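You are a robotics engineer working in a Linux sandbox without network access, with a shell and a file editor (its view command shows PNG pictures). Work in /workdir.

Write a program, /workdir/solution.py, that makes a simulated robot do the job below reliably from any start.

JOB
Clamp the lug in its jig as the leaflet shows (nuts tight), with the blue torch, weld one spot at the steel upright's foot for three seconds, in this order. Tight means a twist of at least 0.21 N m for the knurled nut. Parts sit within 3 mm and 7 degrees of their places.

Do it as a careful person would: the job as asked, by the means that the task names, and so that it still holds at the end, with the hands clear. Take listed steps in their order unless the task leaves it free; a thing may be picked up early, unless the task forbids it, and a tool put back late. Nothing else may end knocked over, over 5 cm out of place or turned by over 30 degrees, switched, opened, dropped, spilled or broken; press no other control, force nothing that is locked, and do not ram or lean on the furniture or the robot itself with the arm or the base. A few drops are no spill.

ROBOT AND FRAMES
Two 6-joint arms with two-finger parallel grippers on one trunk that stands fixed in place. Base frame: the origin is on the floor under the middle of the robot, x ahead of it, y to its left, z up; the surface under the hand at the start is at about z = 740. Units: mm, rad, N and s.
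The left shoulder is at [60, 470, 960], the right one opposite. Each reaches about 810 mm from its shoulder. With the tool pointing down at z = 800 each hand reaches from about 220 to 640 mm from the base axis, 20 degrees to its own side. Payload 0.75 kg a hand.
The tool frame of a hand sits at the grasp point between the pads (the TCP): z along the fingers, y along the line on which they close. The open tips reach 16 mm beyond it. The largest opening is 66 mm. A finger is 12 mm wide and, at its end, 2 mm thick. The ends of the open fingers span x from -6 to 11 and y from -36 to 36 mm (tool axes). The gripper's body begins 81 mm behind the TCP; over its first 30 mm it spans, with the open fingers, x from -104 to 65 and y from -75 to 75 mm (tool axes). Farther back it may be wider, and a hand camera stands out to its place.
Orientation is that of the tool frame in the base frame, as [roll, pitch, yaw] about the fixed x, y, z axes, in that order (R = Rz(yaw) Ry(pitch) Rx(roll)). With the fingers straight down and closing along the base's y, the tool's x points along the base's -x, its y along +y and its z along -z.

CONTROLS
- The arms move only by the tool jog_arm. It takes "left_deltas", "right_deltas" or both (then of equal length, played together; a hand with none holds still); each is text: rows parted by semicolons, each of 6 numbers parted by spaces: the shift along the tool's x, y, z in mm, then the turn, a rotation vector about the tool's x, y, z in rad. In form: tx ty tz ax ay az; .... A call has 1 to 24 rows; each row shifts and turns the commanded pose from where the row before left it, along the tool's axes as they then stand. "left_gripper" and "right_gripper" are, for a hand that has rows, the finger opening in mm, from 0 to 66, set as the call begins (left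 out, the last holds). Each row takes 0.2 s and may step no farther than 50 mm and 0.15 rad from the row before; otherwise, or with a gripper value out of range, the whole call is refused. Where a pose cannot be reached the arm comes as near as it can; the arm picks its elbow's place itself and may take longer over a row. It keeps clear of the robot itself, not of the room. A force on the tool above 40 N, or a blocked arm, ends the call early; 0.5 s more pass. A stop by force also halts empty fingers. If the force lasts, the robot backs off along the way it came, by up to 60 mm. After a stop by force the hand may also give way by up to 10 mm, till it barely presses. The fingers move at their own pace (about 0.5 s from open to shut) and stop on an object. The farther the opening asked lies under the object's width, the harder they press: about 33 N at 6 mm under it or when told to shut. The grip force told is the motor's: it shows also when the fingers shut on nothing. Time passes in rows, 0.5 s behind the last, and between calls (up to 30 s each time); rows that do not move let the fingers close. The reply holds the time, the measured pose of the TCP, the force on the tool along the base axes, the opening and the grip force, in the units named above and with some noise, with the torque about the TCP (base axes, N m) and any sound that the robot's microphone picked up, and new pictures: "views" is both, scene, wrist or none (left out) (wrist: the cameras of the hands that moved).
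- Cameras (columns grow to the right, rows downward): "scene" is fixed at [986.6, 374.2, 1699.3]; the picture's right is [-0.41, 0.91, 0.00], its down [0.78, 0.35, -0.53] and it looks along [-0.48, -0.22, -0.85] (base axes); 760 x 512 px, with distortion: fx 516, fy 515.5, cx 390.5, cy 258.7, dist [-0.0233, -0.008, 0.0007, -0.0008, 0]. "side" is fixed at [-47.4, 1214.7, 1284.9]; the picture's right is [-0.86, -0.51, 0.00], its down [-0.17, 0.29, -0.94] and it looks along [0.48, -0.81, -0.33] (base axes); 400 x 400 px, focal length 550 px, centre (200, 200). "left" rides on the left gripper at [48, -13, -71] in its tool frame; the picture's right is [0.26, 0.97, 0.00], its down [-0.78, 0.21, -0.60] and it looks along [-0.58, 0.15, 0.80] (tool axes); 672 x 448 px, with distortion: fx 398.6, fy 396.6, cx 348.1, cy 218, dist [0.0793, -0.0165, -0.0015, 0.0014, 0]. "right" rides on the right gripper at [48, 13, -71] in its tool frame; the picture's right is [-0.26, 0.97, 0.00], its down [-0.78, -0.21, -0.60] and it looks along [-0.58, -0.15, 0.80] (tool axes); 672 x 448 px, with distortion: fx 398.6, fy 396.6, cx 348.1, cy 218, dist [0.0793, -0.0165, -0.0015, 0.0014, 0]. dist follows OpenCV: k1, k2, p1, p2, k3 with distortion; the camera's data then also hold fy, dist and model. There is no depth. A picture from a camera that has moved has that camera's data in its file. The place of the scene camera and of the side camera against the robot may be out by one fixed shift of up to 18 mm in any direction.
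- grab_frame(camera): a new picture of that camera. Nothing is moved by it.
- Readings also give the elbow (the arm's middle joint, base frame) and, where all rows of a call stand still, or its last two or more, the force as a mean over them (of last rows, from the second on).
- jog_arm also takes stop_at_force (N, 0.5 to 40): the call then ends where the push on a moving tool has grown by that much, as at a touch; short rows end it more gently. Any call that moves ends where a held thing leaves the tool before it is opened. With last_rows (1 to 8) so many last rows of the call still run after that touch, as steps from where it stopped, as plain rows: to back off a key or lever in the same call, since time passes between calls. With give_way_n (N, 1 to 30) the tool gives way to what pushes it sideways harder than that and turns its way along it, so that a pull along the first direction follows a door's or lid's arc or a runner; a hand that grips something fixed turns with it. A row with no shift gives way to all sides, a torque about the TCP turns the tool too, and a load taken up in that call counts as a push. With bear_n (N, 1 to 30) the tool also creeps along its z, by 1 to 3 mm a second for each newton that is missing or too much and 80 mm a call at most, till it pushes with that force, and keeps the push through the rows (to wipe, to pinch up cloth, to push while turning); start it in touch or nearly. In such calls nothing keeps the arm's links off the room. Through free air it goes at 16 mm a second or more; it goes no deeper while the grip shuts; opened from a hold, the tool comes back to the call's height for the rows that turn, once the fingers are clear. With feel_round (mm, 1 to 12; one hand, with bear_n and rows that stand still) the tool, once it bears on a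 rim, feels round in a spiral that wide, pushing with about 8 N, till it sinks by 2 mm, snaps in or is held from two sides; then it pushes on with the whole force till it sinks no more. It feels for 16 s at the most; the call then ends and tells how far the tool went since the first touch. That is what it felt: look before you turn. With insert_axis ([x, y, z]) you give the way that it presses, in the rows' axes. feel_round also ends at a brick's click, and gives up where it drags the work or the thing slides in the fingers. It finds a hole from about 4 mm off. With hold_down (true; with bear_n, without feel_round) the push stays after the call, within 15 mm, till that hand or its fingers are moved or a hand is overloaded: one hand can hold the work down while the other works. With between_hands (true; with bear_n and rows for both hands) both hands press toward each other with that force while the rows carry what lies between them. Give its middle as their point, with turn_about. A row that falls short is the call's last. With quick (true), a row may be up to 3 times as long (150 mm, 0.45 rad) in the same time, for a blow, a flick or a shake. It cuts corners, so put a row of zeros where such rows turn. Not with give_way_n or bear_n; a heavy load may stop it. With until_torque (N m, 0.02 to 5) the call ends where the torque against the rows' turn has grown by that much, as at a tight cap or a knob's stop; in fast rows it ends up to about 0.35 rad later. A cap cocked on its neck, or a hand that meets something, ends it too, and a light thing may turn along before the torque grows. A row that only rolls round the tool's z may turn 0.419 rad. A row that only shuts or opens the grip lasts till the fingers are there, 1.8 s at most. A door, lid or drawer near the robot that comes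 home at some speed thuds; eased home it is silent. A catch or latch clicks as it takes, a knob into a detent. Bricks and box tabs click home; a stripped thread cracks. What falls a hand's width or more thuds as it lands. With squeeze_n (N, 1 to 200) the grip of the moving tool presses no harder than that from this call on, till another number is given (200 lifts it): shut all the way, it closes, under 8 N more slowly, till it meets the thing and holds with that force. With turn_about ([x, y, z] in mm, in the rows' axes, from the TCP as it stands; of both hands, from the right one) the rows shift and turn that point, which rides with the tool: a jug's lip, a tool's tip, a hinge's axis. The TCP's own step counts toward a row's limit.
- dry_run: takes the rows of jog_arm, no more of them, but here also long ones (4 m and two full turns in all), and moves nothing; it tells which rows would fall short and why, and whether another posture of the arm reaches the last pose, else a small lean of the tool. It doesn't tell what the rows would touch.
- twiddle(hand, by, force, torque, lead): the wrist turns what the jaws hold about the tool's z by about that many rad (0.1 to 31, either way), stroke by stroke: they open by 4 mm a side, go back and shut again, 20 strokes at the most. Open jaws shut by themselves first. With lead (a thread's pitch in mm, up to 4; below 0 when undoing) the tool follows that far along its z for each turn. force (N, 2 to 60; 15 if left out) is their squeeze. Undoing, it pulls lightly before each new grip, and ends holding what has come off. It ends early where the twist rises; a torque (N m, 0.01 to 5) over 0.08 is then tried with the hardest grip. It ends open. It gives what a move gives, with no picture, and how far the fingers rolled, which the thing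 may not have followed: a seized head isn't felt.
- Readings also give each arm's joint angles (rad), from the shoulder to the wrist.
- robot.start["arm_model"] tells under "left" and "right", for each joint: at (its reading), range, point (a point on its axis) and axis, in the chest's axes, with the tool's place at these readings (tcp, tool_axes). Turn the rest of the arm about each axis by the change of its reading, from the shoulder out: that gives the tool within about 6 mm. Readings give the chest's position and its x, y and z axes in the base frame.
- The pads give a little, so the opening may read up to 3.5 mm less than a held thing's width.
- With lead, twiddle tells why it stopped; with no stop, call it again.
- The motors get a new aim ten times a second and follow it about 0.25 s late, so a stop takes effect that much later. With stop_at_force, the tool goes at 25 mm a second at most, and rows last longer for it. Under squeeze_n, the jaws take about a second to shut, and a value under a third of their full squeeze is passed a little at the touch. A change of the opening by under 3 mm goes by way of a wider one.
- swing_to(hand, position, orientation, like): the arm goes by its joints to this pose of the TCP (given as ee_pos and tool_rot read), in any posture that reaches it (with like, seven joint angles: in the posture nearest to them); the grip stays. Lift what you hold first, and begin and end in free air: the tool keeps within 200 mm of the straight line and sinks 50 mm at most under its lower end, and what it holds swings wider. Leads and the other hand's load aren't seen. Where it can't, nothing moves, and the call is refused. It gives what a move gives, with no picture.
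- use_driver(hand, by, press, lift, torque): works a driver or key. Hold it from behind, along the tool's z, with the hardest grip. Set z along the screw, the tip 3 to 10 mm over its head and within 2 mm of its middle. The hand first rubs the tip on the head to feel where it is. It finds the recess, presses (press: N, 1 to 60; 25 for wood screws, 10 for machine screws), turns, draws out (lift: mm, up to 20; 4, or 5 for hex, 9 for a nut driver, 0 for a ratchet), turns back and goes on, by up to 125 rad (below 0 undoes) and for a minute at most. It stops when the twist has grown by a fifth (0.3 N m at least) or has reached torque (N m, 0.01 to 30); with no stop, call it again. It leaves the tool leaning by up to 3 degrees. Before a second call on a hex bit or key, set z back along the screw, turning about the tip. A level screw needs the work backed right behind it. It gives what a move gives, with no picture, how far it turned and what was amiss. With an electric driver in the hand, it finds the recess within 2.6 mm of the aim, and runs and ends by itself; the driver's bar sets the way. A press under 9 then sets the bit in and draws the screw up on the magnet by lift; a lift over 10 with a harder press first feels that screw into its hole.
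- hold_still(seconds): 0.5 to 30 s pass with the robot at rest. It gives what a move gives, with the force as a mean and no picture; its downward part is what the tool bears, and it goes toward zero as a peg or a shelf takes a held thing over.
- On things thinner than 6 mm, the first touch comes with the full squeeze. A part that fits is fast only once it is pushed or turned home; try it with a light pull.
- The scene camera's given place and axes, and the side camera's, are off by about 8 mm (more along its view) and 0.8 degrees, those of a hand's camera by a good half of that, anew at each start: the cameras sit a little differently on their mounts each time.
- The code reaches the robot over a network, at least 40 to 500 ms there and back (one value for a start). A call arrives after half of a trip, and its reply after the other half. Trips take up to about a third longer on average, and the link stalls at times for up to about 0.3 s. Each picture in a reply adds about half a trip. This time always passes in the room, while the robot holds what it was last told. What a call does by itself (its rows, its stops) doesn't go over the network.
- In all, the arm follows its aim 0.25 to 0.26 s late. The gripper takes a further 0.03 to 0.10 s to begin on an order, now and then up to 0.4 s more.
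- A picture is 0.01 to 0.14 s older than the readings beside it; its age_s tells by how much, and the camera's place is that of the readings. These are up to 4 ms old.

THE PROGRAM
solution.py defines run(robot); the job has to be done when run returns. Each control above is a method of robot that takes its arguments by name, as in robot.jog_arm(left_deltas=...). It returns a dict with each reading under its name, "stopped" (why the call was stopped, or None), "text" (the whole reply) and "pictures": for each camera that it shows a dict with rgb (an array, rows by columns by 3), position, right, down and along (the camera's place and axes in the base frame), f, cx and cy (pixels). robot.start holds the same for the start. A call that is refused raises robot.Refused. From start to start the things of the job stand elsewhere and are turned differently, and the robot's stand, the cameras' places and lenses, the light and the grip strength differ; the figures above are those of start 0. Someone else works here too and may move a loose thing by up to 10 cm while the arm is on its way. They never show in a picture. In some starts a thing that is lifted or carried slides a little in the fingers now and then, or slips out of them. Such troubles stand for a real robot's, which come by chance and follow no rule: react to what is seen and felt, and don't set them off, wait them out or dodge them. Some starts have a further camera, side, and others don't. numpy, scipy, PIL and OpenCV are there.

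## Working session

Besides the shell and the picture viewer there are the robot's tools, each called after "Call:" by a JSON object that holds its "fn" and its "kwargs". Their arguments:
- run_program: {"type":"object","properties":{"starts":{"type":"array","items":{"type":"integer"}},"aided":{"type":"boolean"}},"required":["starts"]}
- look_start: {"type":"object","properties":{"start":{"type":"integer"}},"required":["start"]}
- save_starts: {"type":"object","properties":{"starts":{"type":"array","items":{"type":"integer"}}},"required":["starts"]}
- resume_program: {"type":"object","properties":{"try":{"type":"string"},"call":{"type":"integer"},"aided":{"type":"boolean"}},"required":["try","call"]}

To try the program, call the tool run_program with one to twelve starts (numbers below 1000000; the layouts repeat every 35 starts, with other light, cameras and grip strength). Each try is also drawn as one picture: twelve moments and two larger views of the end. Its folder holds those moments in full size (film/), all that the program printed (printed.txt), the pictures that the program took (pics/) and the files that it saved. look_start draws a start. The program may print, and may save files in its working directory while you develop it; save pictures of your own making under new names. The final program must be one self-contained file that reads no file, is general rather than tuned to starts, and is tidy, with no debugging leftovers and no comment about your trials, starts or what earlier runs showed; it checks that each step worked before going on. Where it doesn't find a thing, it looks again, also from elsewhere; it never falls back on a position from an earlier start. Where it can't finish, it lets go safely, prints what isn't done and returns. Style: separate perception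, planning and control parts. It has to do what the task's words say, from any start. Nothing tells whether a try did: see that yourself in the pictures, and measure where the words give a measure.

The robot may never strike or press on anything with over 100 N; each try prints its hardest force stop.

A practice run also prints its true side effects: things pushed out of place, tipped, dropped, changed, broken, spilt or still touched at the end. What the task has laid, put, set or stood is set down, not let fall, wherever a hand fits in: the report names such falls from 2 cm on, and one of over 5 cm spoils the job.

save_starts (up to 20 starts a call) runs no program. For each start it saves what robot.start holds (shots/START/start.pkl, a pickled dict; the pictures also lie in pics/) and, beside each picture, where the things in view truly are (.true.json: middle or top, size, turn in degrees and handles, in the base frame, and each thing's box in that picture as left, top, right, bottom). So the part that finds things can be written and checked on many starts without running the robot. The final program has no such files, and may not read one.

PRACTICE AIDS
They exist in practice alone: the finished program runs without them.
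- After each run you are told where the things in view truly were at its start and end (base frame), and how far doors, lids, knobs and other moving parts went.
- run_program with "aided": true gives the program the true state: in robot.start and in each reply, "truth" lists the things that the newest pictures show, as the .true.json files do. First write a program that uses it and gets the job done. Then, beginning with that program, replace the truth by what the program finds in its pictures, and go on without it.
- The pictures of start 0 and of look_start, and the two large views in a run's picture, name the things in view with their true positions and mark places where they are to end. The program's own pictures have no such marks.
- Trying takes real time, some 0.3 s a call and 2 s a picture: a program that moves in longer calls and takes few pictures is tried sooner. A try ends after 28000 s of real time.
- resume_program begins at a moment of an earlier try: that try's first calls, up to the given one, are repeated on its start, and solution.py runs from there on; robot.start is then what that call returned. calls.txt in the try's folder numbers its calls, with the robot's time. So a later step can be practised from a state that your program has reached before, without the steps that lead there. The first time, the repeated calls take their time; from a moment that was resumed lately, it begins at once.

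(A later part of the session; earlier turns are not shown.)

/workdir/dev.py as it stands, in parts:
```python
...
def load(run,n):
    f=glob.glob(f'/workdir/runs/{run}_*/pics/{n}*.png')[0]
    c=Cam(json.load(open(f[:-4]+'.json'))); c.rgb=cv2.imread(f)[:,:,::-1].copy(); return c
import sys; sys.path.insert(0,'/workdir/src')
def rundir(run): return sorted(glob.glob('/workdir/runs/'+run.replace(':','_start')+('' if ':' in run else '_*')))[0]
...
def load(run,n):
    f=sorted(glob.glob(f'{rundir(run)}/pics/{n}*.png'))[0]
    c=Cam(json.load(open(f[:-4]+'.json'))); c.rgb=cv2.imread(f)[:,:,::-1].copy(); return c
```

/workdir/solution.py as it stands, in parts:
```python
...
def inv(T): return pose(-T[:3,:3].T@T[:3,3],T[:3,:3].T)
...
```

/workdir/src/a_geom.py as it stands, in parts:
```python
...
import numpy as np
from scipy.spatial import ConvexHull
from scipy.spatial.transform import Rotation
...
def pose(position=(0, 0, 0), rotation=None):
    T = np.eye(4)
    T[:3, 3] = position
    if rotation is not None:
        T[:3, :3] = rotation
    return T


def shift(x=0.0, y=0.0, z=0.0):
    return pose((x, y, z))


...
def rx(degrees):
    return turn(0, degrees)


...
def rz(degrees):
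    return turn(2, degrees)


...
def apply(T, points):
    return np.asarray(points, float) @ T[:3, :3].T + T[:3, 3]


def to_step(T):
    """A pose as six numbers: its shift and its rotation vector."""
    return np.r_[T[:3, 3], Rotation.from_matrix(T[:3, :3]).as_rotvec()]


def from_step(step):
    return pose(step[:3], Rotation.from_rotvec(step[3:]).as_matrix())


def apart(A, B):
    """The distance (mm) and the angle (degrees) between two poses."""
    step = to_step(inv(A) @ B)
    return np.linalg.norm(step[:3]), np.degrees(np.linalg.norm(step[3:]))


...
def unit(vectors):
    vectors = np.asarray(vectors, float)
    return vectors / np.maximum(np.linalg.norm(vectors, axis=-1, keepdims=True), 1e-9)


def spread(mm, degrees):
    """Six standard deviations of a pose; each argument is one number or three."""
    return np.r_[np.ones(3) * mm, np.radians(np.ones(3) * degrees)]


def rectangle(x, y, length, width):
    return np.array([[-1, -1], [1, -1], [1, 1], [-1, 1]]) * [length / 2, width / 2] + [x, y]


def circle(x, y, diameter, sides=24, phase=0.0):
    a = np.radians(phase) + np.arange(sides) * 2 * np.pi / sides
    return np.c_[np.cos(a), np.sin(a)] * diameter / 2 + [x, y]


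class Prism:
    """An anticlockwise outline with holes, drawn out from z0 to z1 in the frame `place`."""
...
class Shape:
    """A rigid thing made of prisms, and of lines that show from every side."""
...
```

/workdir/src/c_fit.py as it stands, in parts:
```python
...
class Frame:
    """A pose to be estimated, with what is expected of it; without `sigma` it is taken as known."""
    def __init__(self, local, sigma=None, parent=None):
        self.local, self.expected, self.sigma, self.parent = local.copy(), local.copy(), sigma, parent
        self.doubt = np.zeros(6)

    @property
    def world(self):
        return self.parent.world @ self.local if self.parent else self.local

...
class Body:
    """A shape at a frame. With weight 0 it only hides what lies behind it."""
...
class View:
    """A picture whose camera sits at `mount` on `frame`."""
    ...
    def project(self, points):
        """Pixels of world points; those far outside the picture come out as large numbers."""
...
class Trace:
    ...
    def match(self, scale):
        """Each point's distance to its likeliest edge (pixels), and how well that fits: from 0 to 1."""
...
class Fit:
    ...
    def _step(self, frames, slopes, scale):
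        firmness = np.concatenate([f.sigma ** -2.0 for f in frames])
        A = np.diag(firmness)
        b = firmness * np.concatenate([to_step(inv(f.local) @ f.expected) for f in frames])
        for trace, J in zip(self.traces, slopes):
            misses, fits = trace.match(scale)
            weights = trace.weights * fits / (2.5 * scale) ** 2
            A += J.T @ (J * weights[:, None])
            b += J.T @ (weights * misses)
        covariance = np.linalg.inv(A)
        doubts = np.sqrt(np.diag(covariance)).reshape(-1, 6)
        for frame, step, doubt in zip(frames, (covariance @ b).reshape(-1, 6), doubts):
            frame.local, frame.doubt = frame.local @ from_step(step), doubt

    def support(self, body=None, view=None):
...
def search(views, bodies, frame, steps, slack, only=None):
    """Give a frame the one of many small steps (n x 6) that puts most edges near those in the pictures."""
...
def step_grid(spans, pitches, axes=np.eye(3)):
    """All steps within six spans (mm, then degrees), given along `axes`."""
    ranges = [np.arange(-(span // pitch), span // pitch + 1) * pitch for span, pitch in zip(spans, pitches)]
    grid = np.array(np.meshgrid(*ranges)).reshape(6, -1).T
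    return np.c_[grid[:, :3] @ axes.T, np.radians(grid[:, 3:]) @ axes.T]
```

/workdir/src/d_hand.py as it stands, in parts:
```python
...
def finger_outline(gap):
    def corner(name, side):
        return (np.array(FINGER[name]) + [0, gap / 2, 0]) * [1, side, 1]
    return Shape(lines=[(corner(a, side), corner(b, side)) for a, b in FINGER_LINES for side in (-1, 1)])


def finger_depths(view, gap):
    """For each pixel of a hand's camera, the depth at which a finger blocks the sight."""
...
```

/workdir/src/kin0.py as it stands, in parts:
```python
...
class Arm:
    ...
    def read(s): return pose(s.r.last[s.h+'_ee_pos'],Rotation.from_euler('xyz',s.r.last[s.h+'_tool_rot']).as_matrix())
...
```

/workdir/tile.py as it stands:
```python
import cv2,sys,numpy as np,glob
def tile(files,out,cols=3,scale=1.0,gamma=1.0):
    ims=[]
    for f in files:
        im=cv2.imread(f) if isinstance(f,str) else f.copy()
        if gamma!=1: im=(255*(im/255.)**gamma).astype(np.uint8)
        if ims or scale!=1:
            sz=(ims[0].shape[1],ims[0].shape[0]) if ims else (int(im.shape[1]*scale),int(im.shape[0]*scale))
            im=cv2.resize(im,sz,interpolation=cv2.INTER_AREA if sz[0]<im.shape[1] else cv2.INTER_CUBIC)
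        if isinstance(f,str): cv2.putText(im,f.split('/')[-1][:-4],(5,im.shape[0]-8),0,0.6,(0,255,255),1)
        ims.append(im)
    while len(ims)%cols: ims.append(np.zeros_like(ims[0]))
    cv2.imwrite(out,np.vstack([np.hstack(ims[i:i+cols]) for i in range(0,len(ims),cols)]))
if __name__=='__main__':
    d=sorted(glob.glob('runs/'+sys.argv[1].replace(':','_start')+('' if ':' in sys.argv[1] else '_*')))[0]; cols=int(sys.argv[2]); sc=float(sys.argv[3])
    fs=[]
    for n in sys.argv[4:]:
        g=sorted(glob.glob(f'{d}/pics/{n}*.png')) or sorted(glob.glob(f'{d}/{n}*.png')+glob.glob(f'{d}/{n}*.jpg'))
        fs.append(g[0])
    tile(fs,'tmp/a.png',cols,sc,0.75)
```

```bash
cd /workdir; mkdir -p old dbg; mv src/kin0.py old/; sed -i "s#/workdir/src'#/workdir/old'#" dev.py
cat > src/b_shapes.py <<'E'
# ======================================================================================
# The things of the job. Each frame has z up and its origin on the face that the thing rests on.
# ======================================================================================

TABLE = 740.0
JIG_TOP = 20.0
PLATE_TOP = JIG_TOP + 8.0
STUD_X, STUD_TOP = 74.0, JIG_TOP + 27.5


def block(x, y, length, width, z0, z1, **trust):
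    return Prism(rectangle(x, y, length, width), z0, z1, **trust)


def peg(x, y, diameter, flat, z0, z1):
    """A pin whose chamfer leaves a flat top."""
    return [Prism(circle(x, y, diameter), z0, z1 - 0.8, top=0, foot=0.3, sides=0.6),
            Prism(circle(x, y, flat), z1 - 0.8, z1, foot=0, sides=0)]


def jig_shape():
    prisms = [block(0, 0, 249.6, 129.6, 0, JIG_TOP - 0.9, foot=0.4)]
    for end in (-1, 1):
        prisms += peg(48 * end, -19, 7.6, 6.2, JIG_TOP, JIG_TOP + 7)
        prisms += peg(STUD_X * end, 0, 7.7, 6.4, JIG_TOP, STUD_TOP)
        prisms += peg(98 * end, 0, 5.9, 4.8, PLATE_TOP, JIG_TOP + 18.7)
        prisms += [block(98 * end, 0, 23.0, 25.2, JIG_TOP, PLATE_TOP - 0.2, foot=0.4)]
        prisms += [Prism(circle(112.3 * end, y, 10.2), JIG_TOP, JIG_TOP + 3.6, top=0.5, foot=0, sides=0)
                   for y in (-52.4, 52.4)]
    return Shape(*prisms)


def upright_shape():
    arc = np.radians(np.linspace(21, 159, 13))
    side = np.array([(20, -7), (20, 0), (35, 0), (35, 12.5)])
    outline = np.vstack([side, 21.8 * np.c_[np.cos(arc), np.sin(arc)] + [0, 43.2], side[::-1] * [-1, 1]])
    return Shape(Prism(outline, -3, 3, [circle(0, 44.0, 16.3)], rx(90)))


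JIG = jig_shape()
BOARD = Shape(block(0, 0, 190, 190, 0, 7.7), block(0, 45, 190, 80, 7.7, 16.2))
PLATE = Shape(Prism(rectangle(0, 0, 120, 58), 0, 8, foot=0.5, holes=[
    circle(-48, -19, 8.6), circle(48, -19, 8.6), rectangle(0, -6, 40.6, 6.6),
    rectangle(-25, 12, 6.6, 16.6), rectangle(25, 12, 6.6, 16.6)]))
CLAMP = Shape(Prism(rectangle(0, 0, 62, 22), 0, 12, [circle(-4, 0, 9), circle(20, 0, 7)]))
NUT = Shape(Prism(circle(0, 0, 29.0), 6, 18, [circle(0, 0, 9.2)]), Prism(circle(0, 0, 16.4), 0, 6, top=0))
UPRIGHT = upright_shape()
GUSSET = Shape(Prism([(-15, 0), (-8, 0), (-8, -7), (8, -7), (8, 0), (15, 0), (15, 10.5), (-5, 37), (-15, 37)],
                     -3, 3, place=rz(90) @ rx(90)))


E
cat > src/e_model.py <<'E'

# ======================================================================================
# Perception: where an arm truly is
# ======================================================================================

def turns(axis, angles):
    """Rotation matrices about the y (1) or z (2) axis for an array of angles in rad."""
    i, j = (axis + 1) % 3, (axis + 2) % 3
    R = np.zeros(np.shape(angles) + (3, 3))
    R[..., axis, axis] = 1
    R[..., i, i] = R[..., j, j] = np.cos(angles)
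    R[..., j, i] = np.sin(angles)
    R[..., i, j] = -R[..., j, i]
    return R


class Chain:
    """An arm's kinematics, for one posture or an array of them.

    The joints are: the waist's bearing, the upper arm's lean from the vertical, the elbow's bend,
    the forearm's roll, the wrist's bend and the tool's roll.
    """

    LOW = np.array([-2.0, -0.6, 0.30, -1.9, 0.22, -3.0])
    HIGH = np.array([2.0, 1.39, 2.6, 1.9, 2.15, 3.0])

    def __init__(self, model, chest):
        points = np.array([model["point"][k] for k in (1, 3, 5)] + [model["tcp"]])
        self.shoulder = points[0] + np.round(chest)
        self.links = np.linalg.norm(np.diff(points, axis=0), axis=1)

    def forward(self, q):
        forearm = turns(2, q[..., 0]) @ turns(1, q[..., 1] + q[..., 2])
        parts = (turns(2, q[..., 0]) @ turns(1, q[..., 1]), forearm,
                 forearm @ turns(2, q[..., 3]) @ turns(1, q[..., 4]) @ turns(2, q[..., 5]))
        T = np.zeros(q.shape[:-1] + (4, 4))
        T[..., :3, :3], T[..., 3, 3] = parts[2], 1
        T[..., :3, 3] = self.shoulder + sum(R[..., 2] * length for R, length in zip(parts, self.links))
        return T

    def joints(self, T):
        """The posture for a tool pose; for one out of reach the elbow comes out straight."""
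        upper, fore, hand = self.links
        x, y, z = np.moveaxis(T[..., :3, 3] - T[..., :3, 2] * hand - self.shoulder, -1, 0)
        waist = np.arctan2(y, x)
        elbow = np.arccos(np.clip((x * x + y * y + z * z - upper ** 2 - fore ** 2) / (2 * upper * fore), -1, 1))
        lean = np.arctan2(np.hypot(x, y), z) - np.arctan2(fore * np.sin(elbow), upper + fore * np.cos(elbow))
        M = np.swapaxes(turns(2, waist) @ turns(1, lean + elbow), -1, -2) @ T[..., :3, :3]
        return np.stack([waist, lean, elbow, np.arctan2(M[..., 1, 2], M[..., 0, 2]),
                         np.arccos(M[..., 2, 2].clip(-1, 1)), np.arctan2(M[..., 2, 1], -M[..., 2, 0])], -1)

    def margin(self, q):
        """How far (rad) a posture is from the nearest limit."""
        return np.minimum(q - self.LOW, self.HIGH - q).min(-1)


def mismatch(A, B):
    """The shift and the turn, along the base's axes, that lead from poses A to poses B."""
    spin = Rotation.from_matrix(B[..., :3, :3] @ np.swapaxes(A[..., :3, :3], -1, -2)).as_rotvec()
    return np.concatenate([B[..., :3, 3] - A[..., :3, 3], spin], -1)


def nudged(T, step):
    return pose(T[:3, 3] + step[:3], Rotation.from_rotvec(step[3:]).as_matrix() @ T[:3, :3])


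class Calibration:
    """Learns from sightings of the jig where the tool is at given readings.

    Its terms are the joints' offsets, the sag of shoulder and elbow, and shifts of the base and the tool.
    What they leave unexplained is spread smoothly over nearby postures.
    """

    PRIOR = np.r_[np.radians([1.5, 1.0, 1.2, 3.0, 1.8, 2.2, 0.3, 0.3]), 9, 9, 0.7, 0.5, 0.5, 0.7]
    REST = spread(0.7, 0.2)
    SMOOTH = np.array([0.6, 0.4, 0.6, 0.8, 0.7, 1.5])
    MEMORY = 60

    def __init__(self, chain):
        self.chain, self.terms, self.sightings = chain, np.zeros(len(self.PRIOR)), []

    def _offsets(self, q, terms):
        sag = np.zeros_like(q)
        sag[..., 1], sag[..., 2] = terms[6] * np.sin(q[..., 1]), terms[7] * np.sin(q[..., 1] + q[..., 2])
        return terms[:6] + sag

    def _model(self, q, terms):
        return pose(terms[8:11]) @ self.chain.forward(q + self._offsets(q, terms)) @ pose(terms[11:])

    def _slopes(self, q):
        now = self._model(q, self.terms)
        return np.stack([mismatch(now, self._model(q, self.terms + d)).ravel() * 100
                         for d in np.diag(self.PRIOR) / 100], -1)

    def _kinship(self, a, b):
        near = np.exp(-0.5 * (((a[:, None] - b[None]) / self.SMOOTH) ** 2).sum(-1))
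        return np.kron(near, np.diag(self.REST ** 2))

    def add(self, q, tool, covariance):
        self.sightings.append((q, tool, 4 * covariance + np.diag(spread(0.15, 0.04) ** 2)))
        if len(self.sightings) > self.MEMORY:
            distances = [np.abs((s[0] - q) / self.SMOOTH).sum() for s in self.sightings[:-1]]
            del self.sightings[int(np.argmin(distances))]
        self.postures, tools, noises = map(np.array, zip(*self.sightings))
        rest = self._kinship(self.postures, self.postures) + block_diag(*noises)
        for _ in range(2):
            self.slopes = self._slopes(self.postures)
            self.factor = cho_factor(self.slopes @ self.slopes.T + rest)
            misses = mismatch(self._model(self.postures, self.terms), tools).ravel()
            self.pull = cho_solve(self.factor, misses + self.slopes @ (self.terms / self.PRIOR))
            self.terms = self.PRIOR * (self.slopes.T @ self.pull)

    def _rest(self, q):
        return self._kinship(q[None], self.postures) @ self.pull if self.sightings else np.zeros(6)

    def tool(self, q):
        return nudged(self._model(q, self.terms), self._rest(q))

    def doubt(self, q):
        """How far (mm, degrees) the tool may be from where it is thought to be."""
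        slopes = self._slopes(q)
        covariance = slopes @ slopes.T + np.diag(self.REST ** 2)
        if self.sightings:
            link = slopes @ self.slopes.T + self._kinship(q[None], self.postures)
            covariance -= link @ cho_solve(self.factor, link.T)
        doubts = np.sqrt(np.diag(covariance))
        return doubts[:3].max(), np.degrees(doubts[3:].max())

    def rough_joints(self, tools):
        """The readings for tool poses, within a millimetre or two, and their margins."""
        true = self.chain.joints(pose(-self.terms[8:11]) @ tools @ pose(-self.terms[11:]))
        q = true - self._offsets(true - self.terms[:6], self.terms)
        return q, np.minimum(self.chain.margin(q), true[..., 2] - Chain.LOW[2])

    def joints(self, tool):
        return self.rough_joints(nudged(tool, -self._rest(self.rough_joints(tool)[0])))[0]


E
python3 - <<'E'
import re
s=open('src/a_geom.py').read()
s=s.replace("from scipy.spatial import ConvexHull","from scipy.linalg import block_diag, cho_factor, cho_solve\nfrom scipy.spatial import ConvexHull")
open('src/a_geom.py','w').write(s)
s=open('src/c_fit.py').read()
s=s.replace("        self.doubt = np.zeros(6)\n","        self.covariance = np.zeros((6, 6))\n")
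s=s.replace("""        doubts = np.sqrt(np.diag(covariance)).reshape(-1, 6)
        for frame, step, doubt in zip(frames, (covariance @ b).reshape(-1, 6), doubts):
            frame.local, frame.doubt = frame.local @ from_step(step), doubt
""","""        for k, (frame, step) in enumerate(zip(frames, (covariance @ b).reshape(-1, 6))):
            frame.local = frame.local @ from_step(step)
            frame.covariance = covariance[6 * k:6 * k + 6, 6 * k:6 * k + 6]
""")
open('src/c_fit.py','w').write(s)
E
python3 - <<'E'
import pickle,numpy as np
for s in range(0,35,3):
    d=pickle.load(open(f'/workdir/shots/{s}/start.pkl','rb')); print(d['chest position'],d['arm_model']['left']['point'][1],d['arm_model']['right']['point'][1],d['pictures']['scene']['position'],'side' in d['pictures'])
E
```

```text
[0.2, 0.0, 959.9] [60.0, 470.0, 0.0] [60.0, -470.0, 0.0] [ 986.6  374.2 1699.3] True
[0.1, 0.1, 959.9] [60.0, 470.0, 0.0] [60.0, -470.0, 0.0] [ -95.4 1140.1 2055.7] True
[0.1, -0.1, 960.0] [60.0, 470.0, 0.0] [60.0, -470.0, 0.0] [ 897.2  291.1 1733.7] True
[-0.1, -0.1, 960.1] [60.0, 470.0, 0.0] [60.0, -470.0, 0.0] [  72.6  727.3 1394.8] True
[0.0, -0.0, 959.9] [60.0, 470.0, 0.0] [60.0, -470.0, 0.0] [  17.1  952.  1723.4] True
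[0.0, -0.0, 960.0] [60.0, 470.0, 0.0] [60.0, -470.0, 0.0] [ 913.  -400.1 1714.8] True
[0.1, -0.2, 960.0] [60.0, 470.0, 0.0] [60.0, -470.0, 0.0] [ 897.4  621.1 1490.5] True
[0.1, -0.0, 960.0] [60.0, 470.0, 0.0] [60.0, -470.0, 0.0] [ 966.7  833.5 1696.5] True
[-0.1, 0.1, 959.9] [60.0, 470.0, 0.0] [60.0, -470.0, 0.0] [  96.   816.2 1887.9] True
[-0.0, -0.0, 960.0] [60.0, 470.0, 0.0] [60.0, -470.0, 0.0] [ 907.7 -554.2 1551.2] True
[0.1, -0.1, 960.0] [60.0, 470.0, 0.0] [60.0, -470.0, 0.0] [ 511.   899.2 1870.6] True
[-0.2, -0.0, 959.9] [60.0, 470.0, 0.0] [60.0, -470.0, 0.0] [-123.9  790.7 1777.5] True
```

```bash
cd /workdir; cat >> src/d_hand.py <<'E'

def camera_pose(picture):
    u, _, v = np.linalg.svd(np.array([picture["right"], picture["down"], picture["along"]], float).T)
    return pose(picture["position"], u @ v)


def told_mount(hand):
    """Where the readings take a hand's camera to be in the tool frame."""
    side = 1 if hand == "left" else -1
    along = unit([-0.577, 0.153 * side, 0.802])
    right = unit(np.cross(along, [0, 0, 1]))
    return pose([48, -12.8 * side, -70.5], np.c_[right, np.cross(along, right), along])


def true_mount(picture, hand, gap):
    """Where the camera is in the tool frame, from a picture of the open fingers; and how well that fits."""
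    mount = Frame(told_mount(hand), spread([9, 9, 15], 0.4))
    view, fingers = View(picture, mount), Body(finger_outline(gap), Frame(np.eye(4)))
    search([view], [fingers], mount, step_grid([8, 8, 12, 0, 0, 0], [0.7, 0.7, 1.5, 1, 1, 1]), 3)
    support = Fit([view], [fingers], (12, 8, 6, 4, 3, 3)).support()[0]
    return mount.local, support

E
cat > src/h_arm.py <<'E'
# ======================================================================================
# Control: one arm
# ======================================================================================

OPEN = 66.0


class Trouble(Exception):
    """A step that did not work."""


class Arm:
    """Moves an arm through true tool poses. It leads each joint by what friction holds it back."""

    def __init__(self, robot, hand):
        self.robot, self.hand = robot, hand
        self.chain = Chain(robot.start["arm_model"][hand], robot.start["chest position"])
        self.calibration = Calibration(self.chain)
        self._note(robot.start)
        self.command, self.wanted = self.q.copy(), self.q.copy()
        self.heading, self.trim = np.zeros(6), np.zeros(6)
        self.mount = true_mount(robot.start["pictures"][hand], hand, self.gap)[0]
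        self.held = None

    @property
    def tool(self):
        return self.calibration.tool(self.q)

    def _note(self, reply):
        position, angles, self.gap, self.force, self.moment = (
            np.array(reply[f"{self.hand}_{name}"]) for name in ("ee_pos", "tool_rot", "finger_gap", "force", "moment"))
        self.q = self.chain.joints(pose(position, Rotation.from_euler("xyz", angles).as_matrix()))

    def view(self):
        picture = self.robot.grab_frame(camera=self.hand)["pictures"][self.hand]
        self.q = self.chain.joints(camera_pose(picture) @ inv(told_mount(self.hand)))
        view = View(picture, Frame(self.tool), self.mount)
        view.sight = finger_depths(view, self.gap)
        return view

    def _jog(self, commands, opening=None, **options):
        """Send postures as rows; tells why the arm stopped short of the last, if it did."""
        path = [self.command]
        for command in commands:
            distance, angle = apart(*self.chain.forward(np.array([path[-1], command])))
            path += list(np.linspace(path[-1], command, 2 + int(max(distance / 44, angle / 7.5)))[1:])
        poses = self.chain.forward(np.array(path))
        rows = [" ".join(f"{v:.6f}" for v in to_step(inv(a) @ b)) for a, b in zip(poses, poses[1:])]
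        if opening is not None:
            options[f"{self.hand}_gripper"] = float(np.clip(opening, 0, OPEN))
        for first in range(0, len(rows), 24):
            reply = self.robot.jog_arm(**{f"{self.hand}_deltas": ";".join(rows[first:first + 24])}, **options)
            self._note(reply)
            self.reply = reply  #DBG
            if reply["stopped"] or "short" in reply["text"]:
                print("   STOP", self.hand, reply["stopped"], [l for l in reply["text"].split("\n") if "short" in l])  #DBG
                self.restart()
                return reply["stopped"] or "fell short"
        self.command = path[-1]
        return None

    def restart(self):
        self.command, self.wanted, self.heading = self.q.copy(), self.q.copy(), np.zeros(6)

    def _lag(self, q):
        rising = -0.03 * np.clip(q[1], 0.2, 0.72)
        forward, back = [0.0055, 0.004, 0.005, 0.001, 0.001, 0.004], [-0.0055, rising, -0.005, -0.001, -0.001, -0.004]
        return np.select([self.heading > 0, self.heading < 0], [forward, back], 0.0) + self.trim

    def follow(self, postures, free=True, **options):
        """Pass through postures. A move through free air also teaches how far the joints trail."""
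        commands, turned_at = [], self.q.copy()
        furthest = self.q.copy()
        for q in postures:
            back = (np.abs(q - furthest) > 0.0012) & (np.sign(q - furthest) != self.heading)
            turned_at[back], self.heading[back] = furthest[back], np.sign(q - furthest)[back]
            furthest = np.where((q - furthest) * self.heading > 0, q, furthest)
            commands.append(q + self._lag(q))
        self.wanted = postures[-1]
        stopped = self._jog(commands, **options)
        if free and not stopped:
            moved = (self.q - turned_at) * self.heading > 0.002
            behind = (self.wanted - self.q) * self.heading > 0
            self.trim += (moved | behind) * (self.wanted - self.q) * [0.6, 0.7, 0.3, 0.3, 0.3, 0.3]
        return stopped

    def swing(self, q, **options):
        """Go to a posture by the joints."""
        ends = np.linspace(self.wanted, q, 9)
        steps = np.array([apart(a, b) for a, b in itertools.pairwise(self.chain.forward(ends))])
        count = 2 + int((steps.sum(0) / [34, 6.5]).max())
        shares = np.r_[np.arange(1, count), count - 0.3, count] / count
        return self.follow(self.wanted + shares[:, None] * (q - self.wanted), **options)

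    def glide(self, *tools, pace=12.0, **options):
        """Go along straight lines through tool poses, `pace` mm a row."""
        postures, last = [], self.calibration.tool(self.wanted)
        for tool in tools:
            distance, angle = apart(last, tool)
            count = 1 + int(max(distance / pace, angle / 5))
            postures += [self.calibration.joints(nudged(last, mismatch(last, tool) * k / count))
                         for k in range(1, count + 1)]
            last = tool
        return self.follow(postures, **options)

    def settle(self, tool, within=0.6, tries=4):
        for _ in range(tries):
            if apart(self.tool, tool)[0] < within:
                break
            self.glide(tool)

    def grip(self, opening, **options):
        self._jog([self.command] * 2, opening, **options)


E
cat > dbg/rec.py <<'E'
import pickle, time, base64, zlib, traceback
np.set_printoptions(precision=2, suppress=True, linewidth=170)
class Rec:
    def __init__(s, robot, n0=0):
        s.r = robot; s.log = []; s.start = robot.start; s.Refused = robot.Refused; s.n = n0; s.wait = 0; s.pics = 0; s.t0 = time.time(); s.add('start', {}, robot.start)
        global REC; REC = s
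    def add(s, n, k, r):
        r = dict(r); r['pictures'] = {c: {a: b for a, b in p.items() if a != 'rgb'} for c, p in r.get('pictures', {}).items()}
        s.pics += len(r['pictures'])
        s.log.append(dict(name=n, args=k, reply=r, n=s.n))
    def __getattr__(s, n):
        def f(**k):
            t = time.time(); r = getattr(s.r, n)(**k); s.wait += time.time() - t; s.n += 1; s.add(n, k, r); s.last = r
            return r
        return f
    def save(s):
        pickle.dump(s.log, open('log.pkl', 'wb'))
        print(f'calls {s.n} pics {s.pics} wait {s.wait:.0f} total {time.time()-s.t0:.0f}')
class _P(pickle.Pickler):
    def persistent_id(s, o):
        if isinstance(o, Rec): return 'REC'
        if isinstance(o, (Shape, type)):
            for k, v in globals().items():
                if v is o and (isinstance(o, Shape) or o.__module__ == Shape.__module__): return k
class _U(pickle.Unpickler):
    def persistent_load(s, k): return globals().get(k)
def checkpoint(name, state):
    _P(open(f'state_{REC.n:04d}_{name}.pkl', 'wb')).dump(state); print(f'== checkpoint {name} call {REC.n} t={time.time()-REC.t0:.0f}')
def restore(blob):
    import io
    return _U(io.BytesIO(zlib.decompress(base64.b64decode(blob)))).load()
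def six(T):
    s = to_step(T); return np.r_[s[:3], np.degrees(s[3:])]
def deg(s): return np.r_[s[:3], np.degrees(s[3:])]
def show(fit, label):
    for i, view in enumerate(fit.views):
        im = (255 * (view.rgb[:, :, ::-1] / 255.) ** 0.75).astype(np.uint8).copy()
        for t in fit.traces:
            if t.view is not view or not len(t.local): continue
            for p, f in zip(view.project(apply(t.body.frame.world, t.local)), t.match(1.0)[1]):
                x, y = int(round(p[0])), int(round(p[1]))
                if 0 <= x < im.shape[1] and 0 <= y < im.shape[0]: im[y, x] = (0, 255, 0) if f > 0.5 else (255, 0, 255)
        cv2.imwrite(f'v{REC.n:04d}{"abc"[i]}_{label}.png', im)
def truth(name):
    for e in REC.log[::-1]:
        out = [(t['centre'], t.get('yaw'), t.get('tilt')) for t in e['reply'].get('truth', []) if name in t['name']]
        if out: return out
E
cat > build.py <<'E'
"""python3 build.py [exp/file.py] [run:start call]  -> solution.py (debug);  python3 build.py final"""
import sys,glob,base64,zlib,re
a=sys.argv[1:]
src=''.join(open(f).read() for f in sorted(glob.glob('src/[a-z]_*.py')))
if a[:1]==['final']:
    src=''.join(l for l in src.splitlines(True) if '#DBG' not in l)
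    src=re.sub(r'\n{4,}','\n\n\n',src).rstrip()+'\n'
else:
    src+=open('dbg/rec.py').read(); blob=None; n=0
    if len(a)>1:
        n=int(a[2]); f=glob.glob('runs/'+a[1].replace(':','_start')+f'*/state_{n:04d}_*.pkl')[0]; print(f)
        blob=base64.b64encode(zlib.compress(open(f,'rb').read())).decode()
    src+=f'STATE={blob!r}\nN0={n}\n'+open(a[0]).read()
compile(src,'solution.py','exec'); open('solution.py','w').write(src); print(len(src.splitlines()),'lines')
E
cat > exp/lib.py <<'E'
DOWN=rx(180)@rz(180)
def lean(az,tilt,flip=0,side=0): return rz(az)@rx(side)@ry(-tilt)@DOWN@rz(180*flip)
def go(arm,T,**k):
    q,m=arm.calibration.rough_joints(T)
    if m<0: print('UNREACHABLE',six(T),q,m); return
    arm.swing(arm.calibration.joints(T),**k)
def sight(arm,bodies,label='jig',held=None):
    v=arm.view(); mm,dg=arm.calibration.doubt(arm.q); v.frame.sigma=spread(2*mm+1,2*dg+.3); T0=v.frame.local; t=time.time()
    if held: held.frame.parent=v.frame; bodies=bodies+[held]
    if mm>2.5 or dg>.7: search([v],bodies,v.frame,step_grid(np.r_[[min(12,3*mm)]*3,[min(6,3*dg)]*3],[4,4,6,2,2,3]),10)
    search([v],bodies,v.frame,step_grid([3,3,4,1.5,1.5,2],[1.5,1.5,2,.75,.75,1]),4)
    F=Fit([v],bodies,(8,6,4,3)); s=F.support(bodies[0]); show(F,label)
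    R=np.kron(np.eye(2),v.frame.local[:3,:3]); C=R@v.frame.covariance@R.T
    print(REC.n,arm.hand,label,'doubt %.1f %.2f'%(mm,dg),'moved',deg(mismatch(T0,v.frame.local)),'sup %.2f %d'%s,'sd',deg(np.sqrt(np.diag(C))),'%.1fs'%(time.time()-t))
    if s[0]>.5: arm.calibration.add(arm.q,v.frame.local,C)
    if held: print('    held',six(held.frame.local),'sup %.2f %d'%F.support(held),'world',six(held.frame.world))
    return F
def locate(arm,bodies,label,span=10,ang=6):
    v=arm.view(); b=bodies[0]; T0=b.frame.local; b.frame.expected=T0; b.frame.sigma=spread([span,span,2],[.5,.5,ang])
    search([v],bodies,b.frame,step_grid([span,span,2,0,0,ang],[1,1,2,1,1,1.5]),4)
    F=Fit([v],bodies,(8,6,4,3)); show(F,label); b.frame.sigma=None
    print(REC.n,arm.hand,label,'at',six(b.frame.world),'moved',deg(mismatch(T0,b.frame.local)),'sup',['%.2f %d'%F.support(x) for x in bodies])
def from_truth(things):
    W={}
    for t in things:
        k={'slotted plate':PLATE,'steel upright':UPRIGHT,'gusset':GUSSET,'strap clamp':CLAMP,'knurled nut':NUT,'slotted board':BOARD}.get(t['name'])
        if k: W.setdefault(t['name'].split()[-1],[]).append(Body(k,Frame(shift(*t['centre'][:2],t['foot_top_z'][0]+7*(k in(GUSSET,UPRIGHT)))@rz(t['yaw']))))
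        if t['name']=='blue torch': W['jig']=[Body(JIG,Frame(shift(t['centre'][0]-20,t['centre'][1]+280,740)))]; W['torch']=t['centre']
    bd=W['board'][0].frame
    for b in W['plate']+W['upright']+W['gusset']: b.frame=Frame(inv(bd.local)@b.frame.local,None,bd)
    return W
def tour(arm,jig):
    J=jig.frame.local; s=1 if arm.hand=='left' else -1
    for p,l in (((-90,20*s,190),lean(0,10,0)),((-70,30*s,110),lean(-80*s,20,0)),((-130,90*s,200),lean(-20*s,5,0)),((0,0,160),lean(0,38,1)),((-30,0,90),lean(0,38,1))):
        go(arm,J@pose(p)@l); sight(arm,[jig])
    print(arm.hand,'terms',np.degrees(arm.calibration.terms[:8]),arm.calibration.terms[8:],'trim',arm.trim*1000)
def park(arm):
    s=1 if arm.hand=='left' else -1
    go(arm,shift(300,330*s,960)@lean(-30*s,0))
def rep(arm,label): print(REC.n,label,'tool',arm.tool[:3,3],'err',deg(mismatch(arm.calibration.tool(arm.wanted),arm.tool)),'lag',(1000*(arm.command-arm.q)).round(),'F',arm.force,'M',arm.moment,'gap',arm.gap)
E
cat > exp/e3.py <<'E'
def run(robot):
    r=Rec(robot)
    try:
        L=Arm(r,'left'); R=Arm(r,'right'); W=from_truth(r.start['truth']); jig=W['jig'][0]; J=jig.frame.local
        park(L); tour(R,jig); park(R); tour(L,jig)
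        for d in (0.00002,0.0003):
            for i in range(5): L._jog([L.command+[0,0,0,0,0,d*10]]); rep(L,'tiny')
        checkpoint('tour',(L,R,W))
        bd=W['board'][0]; pl=W['plate'][0]; onb=[bd,pl]+W['upright']+W['gusset']
        G=shift(0,0,4)@lean(0,35,1)@shift(-3,0,-14)
        go(L,shift(0,0,70)@L.tool)
        go(L,shift(0,0,100)@pl.frame.world@G); locate(L,onb,'board')
        go(L,shift(0,0,30)@pl.frame.world@G); pl.frame.sigma=spread([2,1,.3],[.1,.1,1]); locate(L,onb,'board',4,2); print('plate on board',six(pl.frame.local))
        T=pl.frame.world@G
        L.glide(shift(0,0,14)@T); rep(L,'over'); L.settle(shift(0,0,12)@T); rep(L,'over')
        L.glide(T,pace=4); rep(L,'down'); L.settle(T,1.0); rep(L,'down')
        checkpoint('atplate',(L,R,W))
        H=inv(L.tool)@pl.frame.world
        L.grip(0); rep(L,'shut'); print(r.last['left_finger_force'])
        L.glide(shift(0,0,25)@T,pace=5); rep(L,'up'); L.glide(shift(0,0,100)@T); rep(L,'up')
        pl.frame=Frame(H,spread(2,[2,5,2])); print('H',six(H))
        seat=J@shift(0,0,JIG_TOP)
        go(L,shift(0,0,100)@seat@inv(H)); rep(L,'carried')
        L.glide(shift(0,0,35)@seat@inv(H)); rep(L,'hover'); sight(L,[jig],'plate',pl); print(truth('plate'))
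        L.glide(shift(0,0,12)@seat@inv(pl.frame.local),pace=5); rep(L,'hover'); sight(L,[jig],'plate',pl); print(truth('plate'))
        checkpoint('hover',(L,R,W))
        T=seat@inv(pl.frame.local)
        for z in (10,8.5,6,3,0,-3):
            L.glide(shift(0,0,z)@T,pace=3,free=z>7); rep(L,f'z{z}')
        sight(L,[jig],'plate',pl); print(truth('plate'))
        L.grip(66); rep(L,'open'); L.glide(shift(0,0,50)@T); pl.frame=Frame(seat); locate(L,[pl,jig],'seated'); print(truth('plate'))
        checkpoint('plate',(L,R,W))
    except Exception: traceback.print_exc()
    finally: r.save()
E
sed -i "s#+open(a\[0\]).read()#+(open('exp/lib.py').read() if a[0].startswith('exp/e') else '')+open(a[0]).read()#" build.py; python3 build.py exp/e3.py
```

```text
890 lines
```

Call:
{"fn": "run_program", "kwargs": {"starts": [17], "aided": true}}

```text
start 17: the program ran to its end; ended at 110 s after 68 calls; force stops 0; side effects: none; picture: runs/006_start17/film.png
truly, at the start (base frame, mm): slotted plate middle [457.0, 350.0, 764.0], turned -67.0 degrees; steel upright middle [521.0, 442.0, 785.0], turned 23.0 degrees; gusset middle [545.0, 387.0, 771.0], turned -67.0 degrees; strap clamp middle [310.0, 138.0, 746.0], turned -113.0 degrees; gusset middle [568.0, 332.0, 771.0], turned -67.0 degrees; strap clamp middle [427.0, 191.0, 746.0], turned -99.0 degrees; knurled nut middle [329.0, -168.0, 749.0], turned 115.0 degrees; knurled nut middle [342.0, -290.0, 749.0], turned -162.0 degrees; blue torch middle [465.0, -260.0, 796.0], turned -90.0 degrees; blue torch trigger middle [465.0, -260.0, 835.0], slid to -0.0 (shut 0.0, open 5.0); slotted board middle [503.0, 369.0, 750.0], turned -67.0 degrees
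truly, at the end (base frame, mm): slotted plate middle [445.0, 20.0, 764.0], turned 0.0 degrees; steel upright middle [521.0, 442.0, 785.0], turned 23.0 degrees; gusset middle [545.0, 387.0, 771.0], turned -67.0 degrees; strap clamp middle [310.0, 138.0, 746.0], turned -113.0 degrees; gusset middle [568.0, 332.0, 771.0], turned -67.0 degrees; strap clamp middle [427.0, 191.0, 746.0], turned -99.0 degrees; knurled nut middle [329.0, -168.0, 749.0], turned 115.0 degrees; knurled nut middle [342.0, -290.0, 749.0], turned -162.0 degrees; blue torch middle [465.0, -260.0, 796.0], turned -90.0 degrees; blue torch trigger middle [465.0, -260.0, 835.0], slid to -0.0 (shut 0.0, open 5.0); slotted board middle [503.0, 369.0, 750.0], turned -67.0 degrees; blue torch hose middle [620.0, -411.0, 756.0]; leaflet middle [822.0, 255.0, 873.0], turned -100.0 degrees
truly, parts that move: blue torch trigger slides from 0 (shut) to 5 (open) mm: -0 at the start, -0 to -0 on the way, -0 at the end
 809.66] err [ 0.83  1.45  1.    0.13 -0.2   0.11] lag [-4. -0. -3.  7. -9. -2.] F [-1.   2.  -2.3] M [0.04 0.09 0.02] gap 57.6
56 left plate doubt 0.4 0.17 moved [-0.17  0.37 -0.12 -0.12 -0.11  0.01] sup 0.88 131 sd [0.49 0.3  0.22 0.26 0.25 0.14] 0.4s
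    held [  1.53   0.02  16.91 171.42  -0.08  54.24] sup 0.88 568 world [446.26  22.27 796.84  -0.09  -0.55   0.35]
[([447.0, 22.0, 801.0], 0.0, 1)]
57 hover tool [436.63  19.94 785.5 ] err [ 2.61 -0.02  0.54 -0.03 -0.29 -0.05] lag [-7. -3. -6.  5. -7. -4.] F [-2.9  5.4 -0.8] M [0.04 0.11 0.04] gap 57.6
58 left plate doubt 0.3 0.17 moved [-0.25  0.14  0.23 -0.05 -0.07 -0.02] sup 0.95 95 sd [0.48 0.35 0.2  0.38 0.3  0.18] 0.4s
    held [  1.53   0.02  16.91 171.24  -0.17  54.22] sup 0.89 573 world [446.35  20.3  772.69  -0.18  -0.41   0.08]
[([447.0, 20.0, 777.0], 0.0, 1)]
== checkpoint hover call 58 t=82
59 z10 tool [435.71  19.47 783.49] err [ 1.69 -0.46  0.55  0.06 -0.29 -0.26] lag [-7. -4. -6.  1. -6.  1.] F [-3.5  7.2 -1.6] M [-0.12 -0.01 -0.02] gap 57.6
60 z8.5 tool [435.44  19.53 781.66] err [ 1.42 -0.4   0.22  0.11 -0.06 -0.11] lag [ -8.  -7.   9.   6. -10. -11.] F [-0.9  3.1 -2.2] M [-0.06  0.06 -0.1 ] gap 57.6
61 z6 tool [434.46  19.84 778.65] err [ 0.44 -0.09 -0.3   0.19  0.11  0.05] lag [ -8.  -9.  11.  12. -14. -13.] F [-0.4  2.5 -2.1] M [ 0.06  0.13 -0.01] gap 57.6
62 z3 tool [435.37  19.25 778.86] err [ 1.36 -0.68  2.91 -0.   -0.16 -0.1 ] lag [ -9.  -3.   9.   8. -12. -13.] F [-2.1  5.   1.9] M [ 0.03  0.27 -0.11] gap 57.6
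63 z0 tool [435.46  19.09 778.41] err [ 1.45 -0.84  5.46  0.04 -0.34 -0.08] lag [ -8.   1.   9.   7. -16. -14.] F [-5.8  6.8  5.2] M [-0.07  0.21 -0.25] gap 57.6
64 z-3 tool [435.27  18.82 778.39] err [ 1.25 -1.11  8.44  0.06 -0.59  0.06] lag [ -6.   6.   8.   4. -22. -11.] F [-6.8  9.4  9.7] M [-0.16  0.17 -0.37] gap 57.6
65 left plate doubt 0.3 0.16 moved [ 0.16  0.08  0.39 -0.05 -0.14 -0.  ] sup 0.97 98 sd [0.31 0.27 0.16 0.32 0.3  0.2 ] 0.4s
    held [  1.45   0.    16.84 170.75  -0.09  55.33] sup 0.89 573 world [445.52  19.5  765.67  -0.01   0.03   0.02]
[([446.0, 20.0, 770.0], 0.0, 0)]
66 open tool [435.2   17.44 775.52] err [ 1.09 -2.5   5.35 -0.22 -0.66 -0.35] lag [-5.  1.  7. -2. -9. -5.] F [-1.7  2.4  2.2] M [0.08 0.02 0.02] gap 66.0
68 left seated at [444.74  20.51 760.23  -0.1    0.07  -0.02] moved [-0.26  0.51  0.23 -0.1   0.07 -0.02] sup ['0.94 450', '0.82 239']
[([445.0, 20.0, 764.0], 0.0, 0)]
== checkpoint plate call 68 t=94
calls 68 pics 20 wait 84 total 94
```

```bash
cd /workdir; head -48 runs/006_start17/printed.txt | cut -c1-190; ls runs/006_start17 | tr '\n' ' '; python3 tile.py 006:17 2 1 v0041 v0043 v0058 v0068
```

```text
3 right jig doubt 18.1 2.86 moved [ 0.99 -6.19 -0.7  -0.27  2.89 -1.55] sup 0.83 218 sd [0.92 1.02 0.56 0.3  0.2  0.1 ] 1.1s
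5 right jig doubt 2.6 0.54 moved [ 0.88 -0.37  0.33 -0.04  0.09  0.09] sup 0.74 313 sd [0.2  0.23 0.26 0.13 0.09 0.08] 0.8s
7 right jig doubt 1.1 0.27 moved [-1.13 -2.11  2.99  0.16  0.26  0.11] sup 0.76 401 sd [0.4  0.71 0.78 0.23 0.13 0.07] 0.5s
10 right jig doubt 1.6 0.40 moved [-0.04 -0.48 -0.05  0.   -0.1  -0.  ] sup 0.90 467 sd [0.39 0.44 0.13 0.17 0.12 0.03] 0.5s
12 right jig doubt 0.7 0.23 moved [-0.58  0.02  0.28 -0.07 -0.09  0.02] sup 0.81 319 sd [0.19 0.23 0.13 0.15 0.11 0.05] 0.4s
right terms [-1.   -0.31  0.14  2.42  1.51  0.04  0.17  0.  ] [ 2.07 -1.15  0.06  0.27 -0.25  0.03] trim [ 0.93 -1.5   2.14 -4.71 -2.95  2.01]
16 left jig doubt 17.3 2.80 moved [ 5.11 -2.26  0.44  3.25 -4.17  0.01] sup 0.90 190 sd [1.19 1.37 0.65 0.38 0.25 0.13] 1.0s
18 left jig doubt 3.2 0.61 moved [-1.17 -2.09 -0.45  0.8   0.25  0.09] sup 0.76 314 sd [0.26 0.24 0.33 0.14 0.11 0.09] 0.8s
20 left jig doubt 1.2 0.26 moved [-0.46  1.63  2.31  0.05  0.11 -0.15] sup 0.72 417 sd [0.39 0.68 0.81 0.22 0.13 0.08] 0.5s
23 left jig doubt 1.4 0.37 moved [-0.08 -0.68  0.25 -0.1  -0.31 -0.07] sup 0.92 473 sd [0.42 0.48 0.13 0.18 0.13 0.04] 0.5s
25 left jig doubt 0.7 0.23 moved [ 0.44  0.89 -0.06  0.06 -0.09  0.04] sup 0.85 318 sd [0.18 0.23 0.11 0.14 0.1  0.04] 0.5s
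left terms [-1.36 -0.04  0.43  5.33  0.65 -2.36  0.15 -0.11] [ 1.83 -6.29  0.06  0.37  0.17  0.13] trim [-1.45  1.1   2.24 -0.34 -1.24 -0.04]
26 tiny tool [417.32  20.56 831.4 ] err [ 1.79 -0.4   1.5  -0.15 -0.13 -0.08] lag [-8.  5. 10.  0. -1. -7.] F [ 1.6 -0.3  1.2] M [0.06 0.06 0.  ] gap 66.0
27 tiny tool [417.22  20.65 831.2 ] err [ 1.69 -0.3   1.3  -0.15 -0.13 -0.08] lag [-8.  5.  9. -0. -1. -6.] F [ 0.1 -0.3  2.5] M [0.09 0.03 0.01] gap 66.0
28 tiny tool [417.03  21.04 831.01] err [ 1.5   0.09  1.11 -0.16 -0.13  0.03] lag [-8.  5.  7. -1. -1. -2.] F [ 1.  -0.4  1.7] M [ 0.06  0.03 -0.03] gap 66.0
29 tiny tool [416.93  21.04 830.91] err [ 1.4   0.08  1.01 -0.16 -0.13  0.03] lag [-7.  5.  7. -1. -1. -2.] F [0.5 0.1 2.4] M [ 0.04  0.1  -0.03] gap 66.0
30 tiny tool [416.9   20.83 830.78] err [ 1.37 -0.12  0.88 -0.25 -0.12 -0.05] lag [-8.  6.  6. -2.  2. -1.] F [0.5 0.1 2. ] M [0.08 0.02 0.01] gap 66.0
31 tiny tool [416.73  20.92 829.52] err [ 1.21 -0.04 -0.38  0.03 -0.12 -0.07] lag [-7.  2.  8. -2. -1.  1.] F [-0.1  1.2  1.4] M [-0.09  0.03 -0.01] gap 66.0
32 tiny tool [416.63  21.01 829.31] err [ 1.11  0.06 -0.58  0.03 -0.12 -0.07] lag [-7.  2.  7. -3. -1.  4.] F [-0.1  1.3  1.8] M [-0.07  0.03 -0.03] gap 66.0
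33 tiny tool [416.28  21.54 829.02] err [ 0.76  0.59 -0.87  0.16 -0.02  0.04] lag [-6.  2.  8. -0. -4.  6.] F [-0.1  2.7  0.9] M [-0.1  -0.03  0.04] gap 66.0
34 tiny tool [416.2   21.64 828.74] err [ 0.67  0.68 -1.16  0.26 -0.02  0.05] lag [-6.  1.  8. -1. -5.  9.] F [-1.6  3.6  3.1] M [-0.07  0.01  0.04] gap 66.0
35 tiny tool [416.08  21.63 828.62] err [ 0.56  0.68 -1.28  0.53  0.   -0.41] lag [-6.  1.  7. -1. -4.  3.] F [-1.5  2.5  1.3] M [-0.02 -0.04  0.05] gap 66.0
== checkpoint tour call 35 t=46
40 left board at [499.24 369.78 738.28   0.7    0.31 -67.23] moved [-3.76  0.78 -1.72  0.71 -0.12 -0.23] sup ['0.87 413', '0.89 351', '0.68 24', '0.00 0', '0.69 20']
42 left board at [498.74 369.53 737.66  -0.07   0.33 -67.18] moved [-0.5  -0.24 -0.62 -0.59  0.42  0.05] sup ['0.85 291', '0.90 497', '0.00 0', '0.94 18', '0.00 0']
plate on board [ -0.21 -50.31  19.78  -0.02  -0.07  -0.11]
43 over tool [447.51 357.75 788.03] err [-0.9  -2.09  2.61 -0.39  0.09  0.14] lag [ 11.  10.  -9.  11. -10.   5.] F [-3.7 -0.7  3.2] M [-0.02  0.06 -0.02] gap 66.0
46 over tool [448.86 360.03 783.25] err [ 0.45  0.19 -0.17 -0.1  -0.01  0.17] lag [  9. -17.  -7.  20.  -9.  -4.] F [-0.2 -0.6 -3.3] M [-0.01  0.04  0.13] gap 66.0
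47 down tool [449.19 360.93 771.38] err [ 0.78  1.09 -0.03  0.05  0.33  0.29] lag [  8.   5.  -3.   4. -11.  14.] F [-3.4 -0.8  2.5] M [-0.06  0.   -0.03] gap 66.0
48 down tool [448.91 359.01 771.33] err [ 0.5  -0.83 -0.09 -0.23 -0.16  0.13] lag [ -0.   4.   3.  24. -10.  -7.] F [0.2 0.2 1.8] M [-0.09  0.03  0.03] gap 66.0
== checkpoint atplate call 48 t=64
49 shut tool [448.62 359.26 771.03] err [ 0.21 -0.58 -0.39 -0.09 -0.2  -0.15] lag [ -0.   4.   3.  19. -10.  -8.] F [0.5 0.6 3.5] M [-0.14 -0.2   0.01] gap 57.6
32.9
50 up tool [446.59 360.13 792.59] err [-1.82  0.29 -3.83  0.25  0.29 -0.23] lag [  0. -25.   1.  17.  -3. -15.] F [ 4.   0.9 -8.3] M [ 0.1  -0.06  0.01] gap 57.6
51 up tool [445.06 360.88 867.94] err [-3.35  1.04 -3.47  0.51  0.62  0.06] lag [  1. -17. -16.   6.  -1.  -1.] F [ 1.1 -0.2 -8. ] M [ 0.02 -0.06  0.03] gap 57.6
H [ -0.11   0.18  16.65 171.44   0.17  54.51]
54 carried tool [438.44  22.28 872.67] err [ 2.97  2.14 -1.    0.06 -0.2   0.6 ] lag [-5. -4. -8.  8. -7.  9.] F [-4.   7.4 -1.9] M [-0.14  0.1   0.05] gap 57.6
55 hover tool [436.3   21.59 809.66] err [ 0.83  1.45  1.    0.13 -0.2   0.11] lag [-4. -0. -3.  7. -9. -2.] F [-1.   2.  -2.3] M [0.04 0.09 0.02] gap 57.6
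56 left plate doubt 0.4 0.17 moved [-0.17  0.37 -0.12 -0.12 -0.11  0.01] sup 0.88 131 sd [0.49 0.3  0.22 0.26 0.25 0.14] 0.4s
    held [  1.53   0.02  16.91 171.42  -0.08  54.24] sup 0.88 568 world [446.26  22.27 796.84  -0.09  -0.55   0.35]
[([447.0, 22.0, 801.0], 0.0, 1)]
57 hover tool [436.63  19.94 785.5 ] err [ 2.61 -0.02  0.54 -0.03 -0.29 -0.05] lag [-7. -3. -6.  5. -7. -4.] F [-2.9  5.4 -0.8] M [0.04 0.11 0.04] gap 57.6
58 left plate doubt 0.3 0.17 moved [-0.25  0.14  0.23 -0.05 -0.07 -0.02] sup 0.95 95 sd [0.48 0.35 0.2  0.38 0.3  0.18] 0.4s
    held [  1.53   0.02  16.91 171.24  -0.17  54.22] sup 0.89 573 world [446.35  20.3  772.69  -0.18  -0.41   0.08]
[([447.0, 20.0, 777.0], 0.0, 1)]
== checkpoint hover call 58 t=82
59 z10 tool [435.71  19.47 783.49] err [ 1.69 -0.46  0.55  0.06 -0.29 -0.26] lag [-7. -4. -6.  1. -6.  1.] F [-3.5  7.2 -1.6] M [-0.12 -0.01 -0.02] gap 57.6
60 z8.5 tool [435.44  19.53 781.66] err [ 1.42 -0.4   0.22  0.11 -0.06 -0.11] lag [ -8.  -7.   9.   6. -10. -11.] F [-0.9  3.1 -2.2] M [-0.06  0.06 -0.1 ] gap 57.6
calls.txt film film.png log.pkl pics printed.txt solution.py state_0035_tour.pkl state_0048_atplate.pkl state_0058_hover.pkl state_0068_plate.pkl v0003a_jig.png v0005a_jig.png v0007a_jig.png v0010a_jig.png v0012a_jig.png v0016a_jig.png v0018a_jig.png v0020a_jig.png v0023a_jig.png v0025a_jig.png v0040a_board.png v0042a_board.png v0056a_plate.png v0058a_plate.png v0065a_plate.png v0068a_seated.png Traceback (most recent call last):
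  File "/workdir/tile.py", line 19, in <module>
    fs.append(g[0])
              ~^^^
IndexError: list index out of range
```

```bash
cd /workdir; sed -i 's/sc,0.75)/sc,1.0 if sys.argv[4][0]=="v" else 0.75)/' tile.py; python3 tile.py 006:17 2 1 v0040 v0042 v0058 v0068
```

```text
(no output)
```

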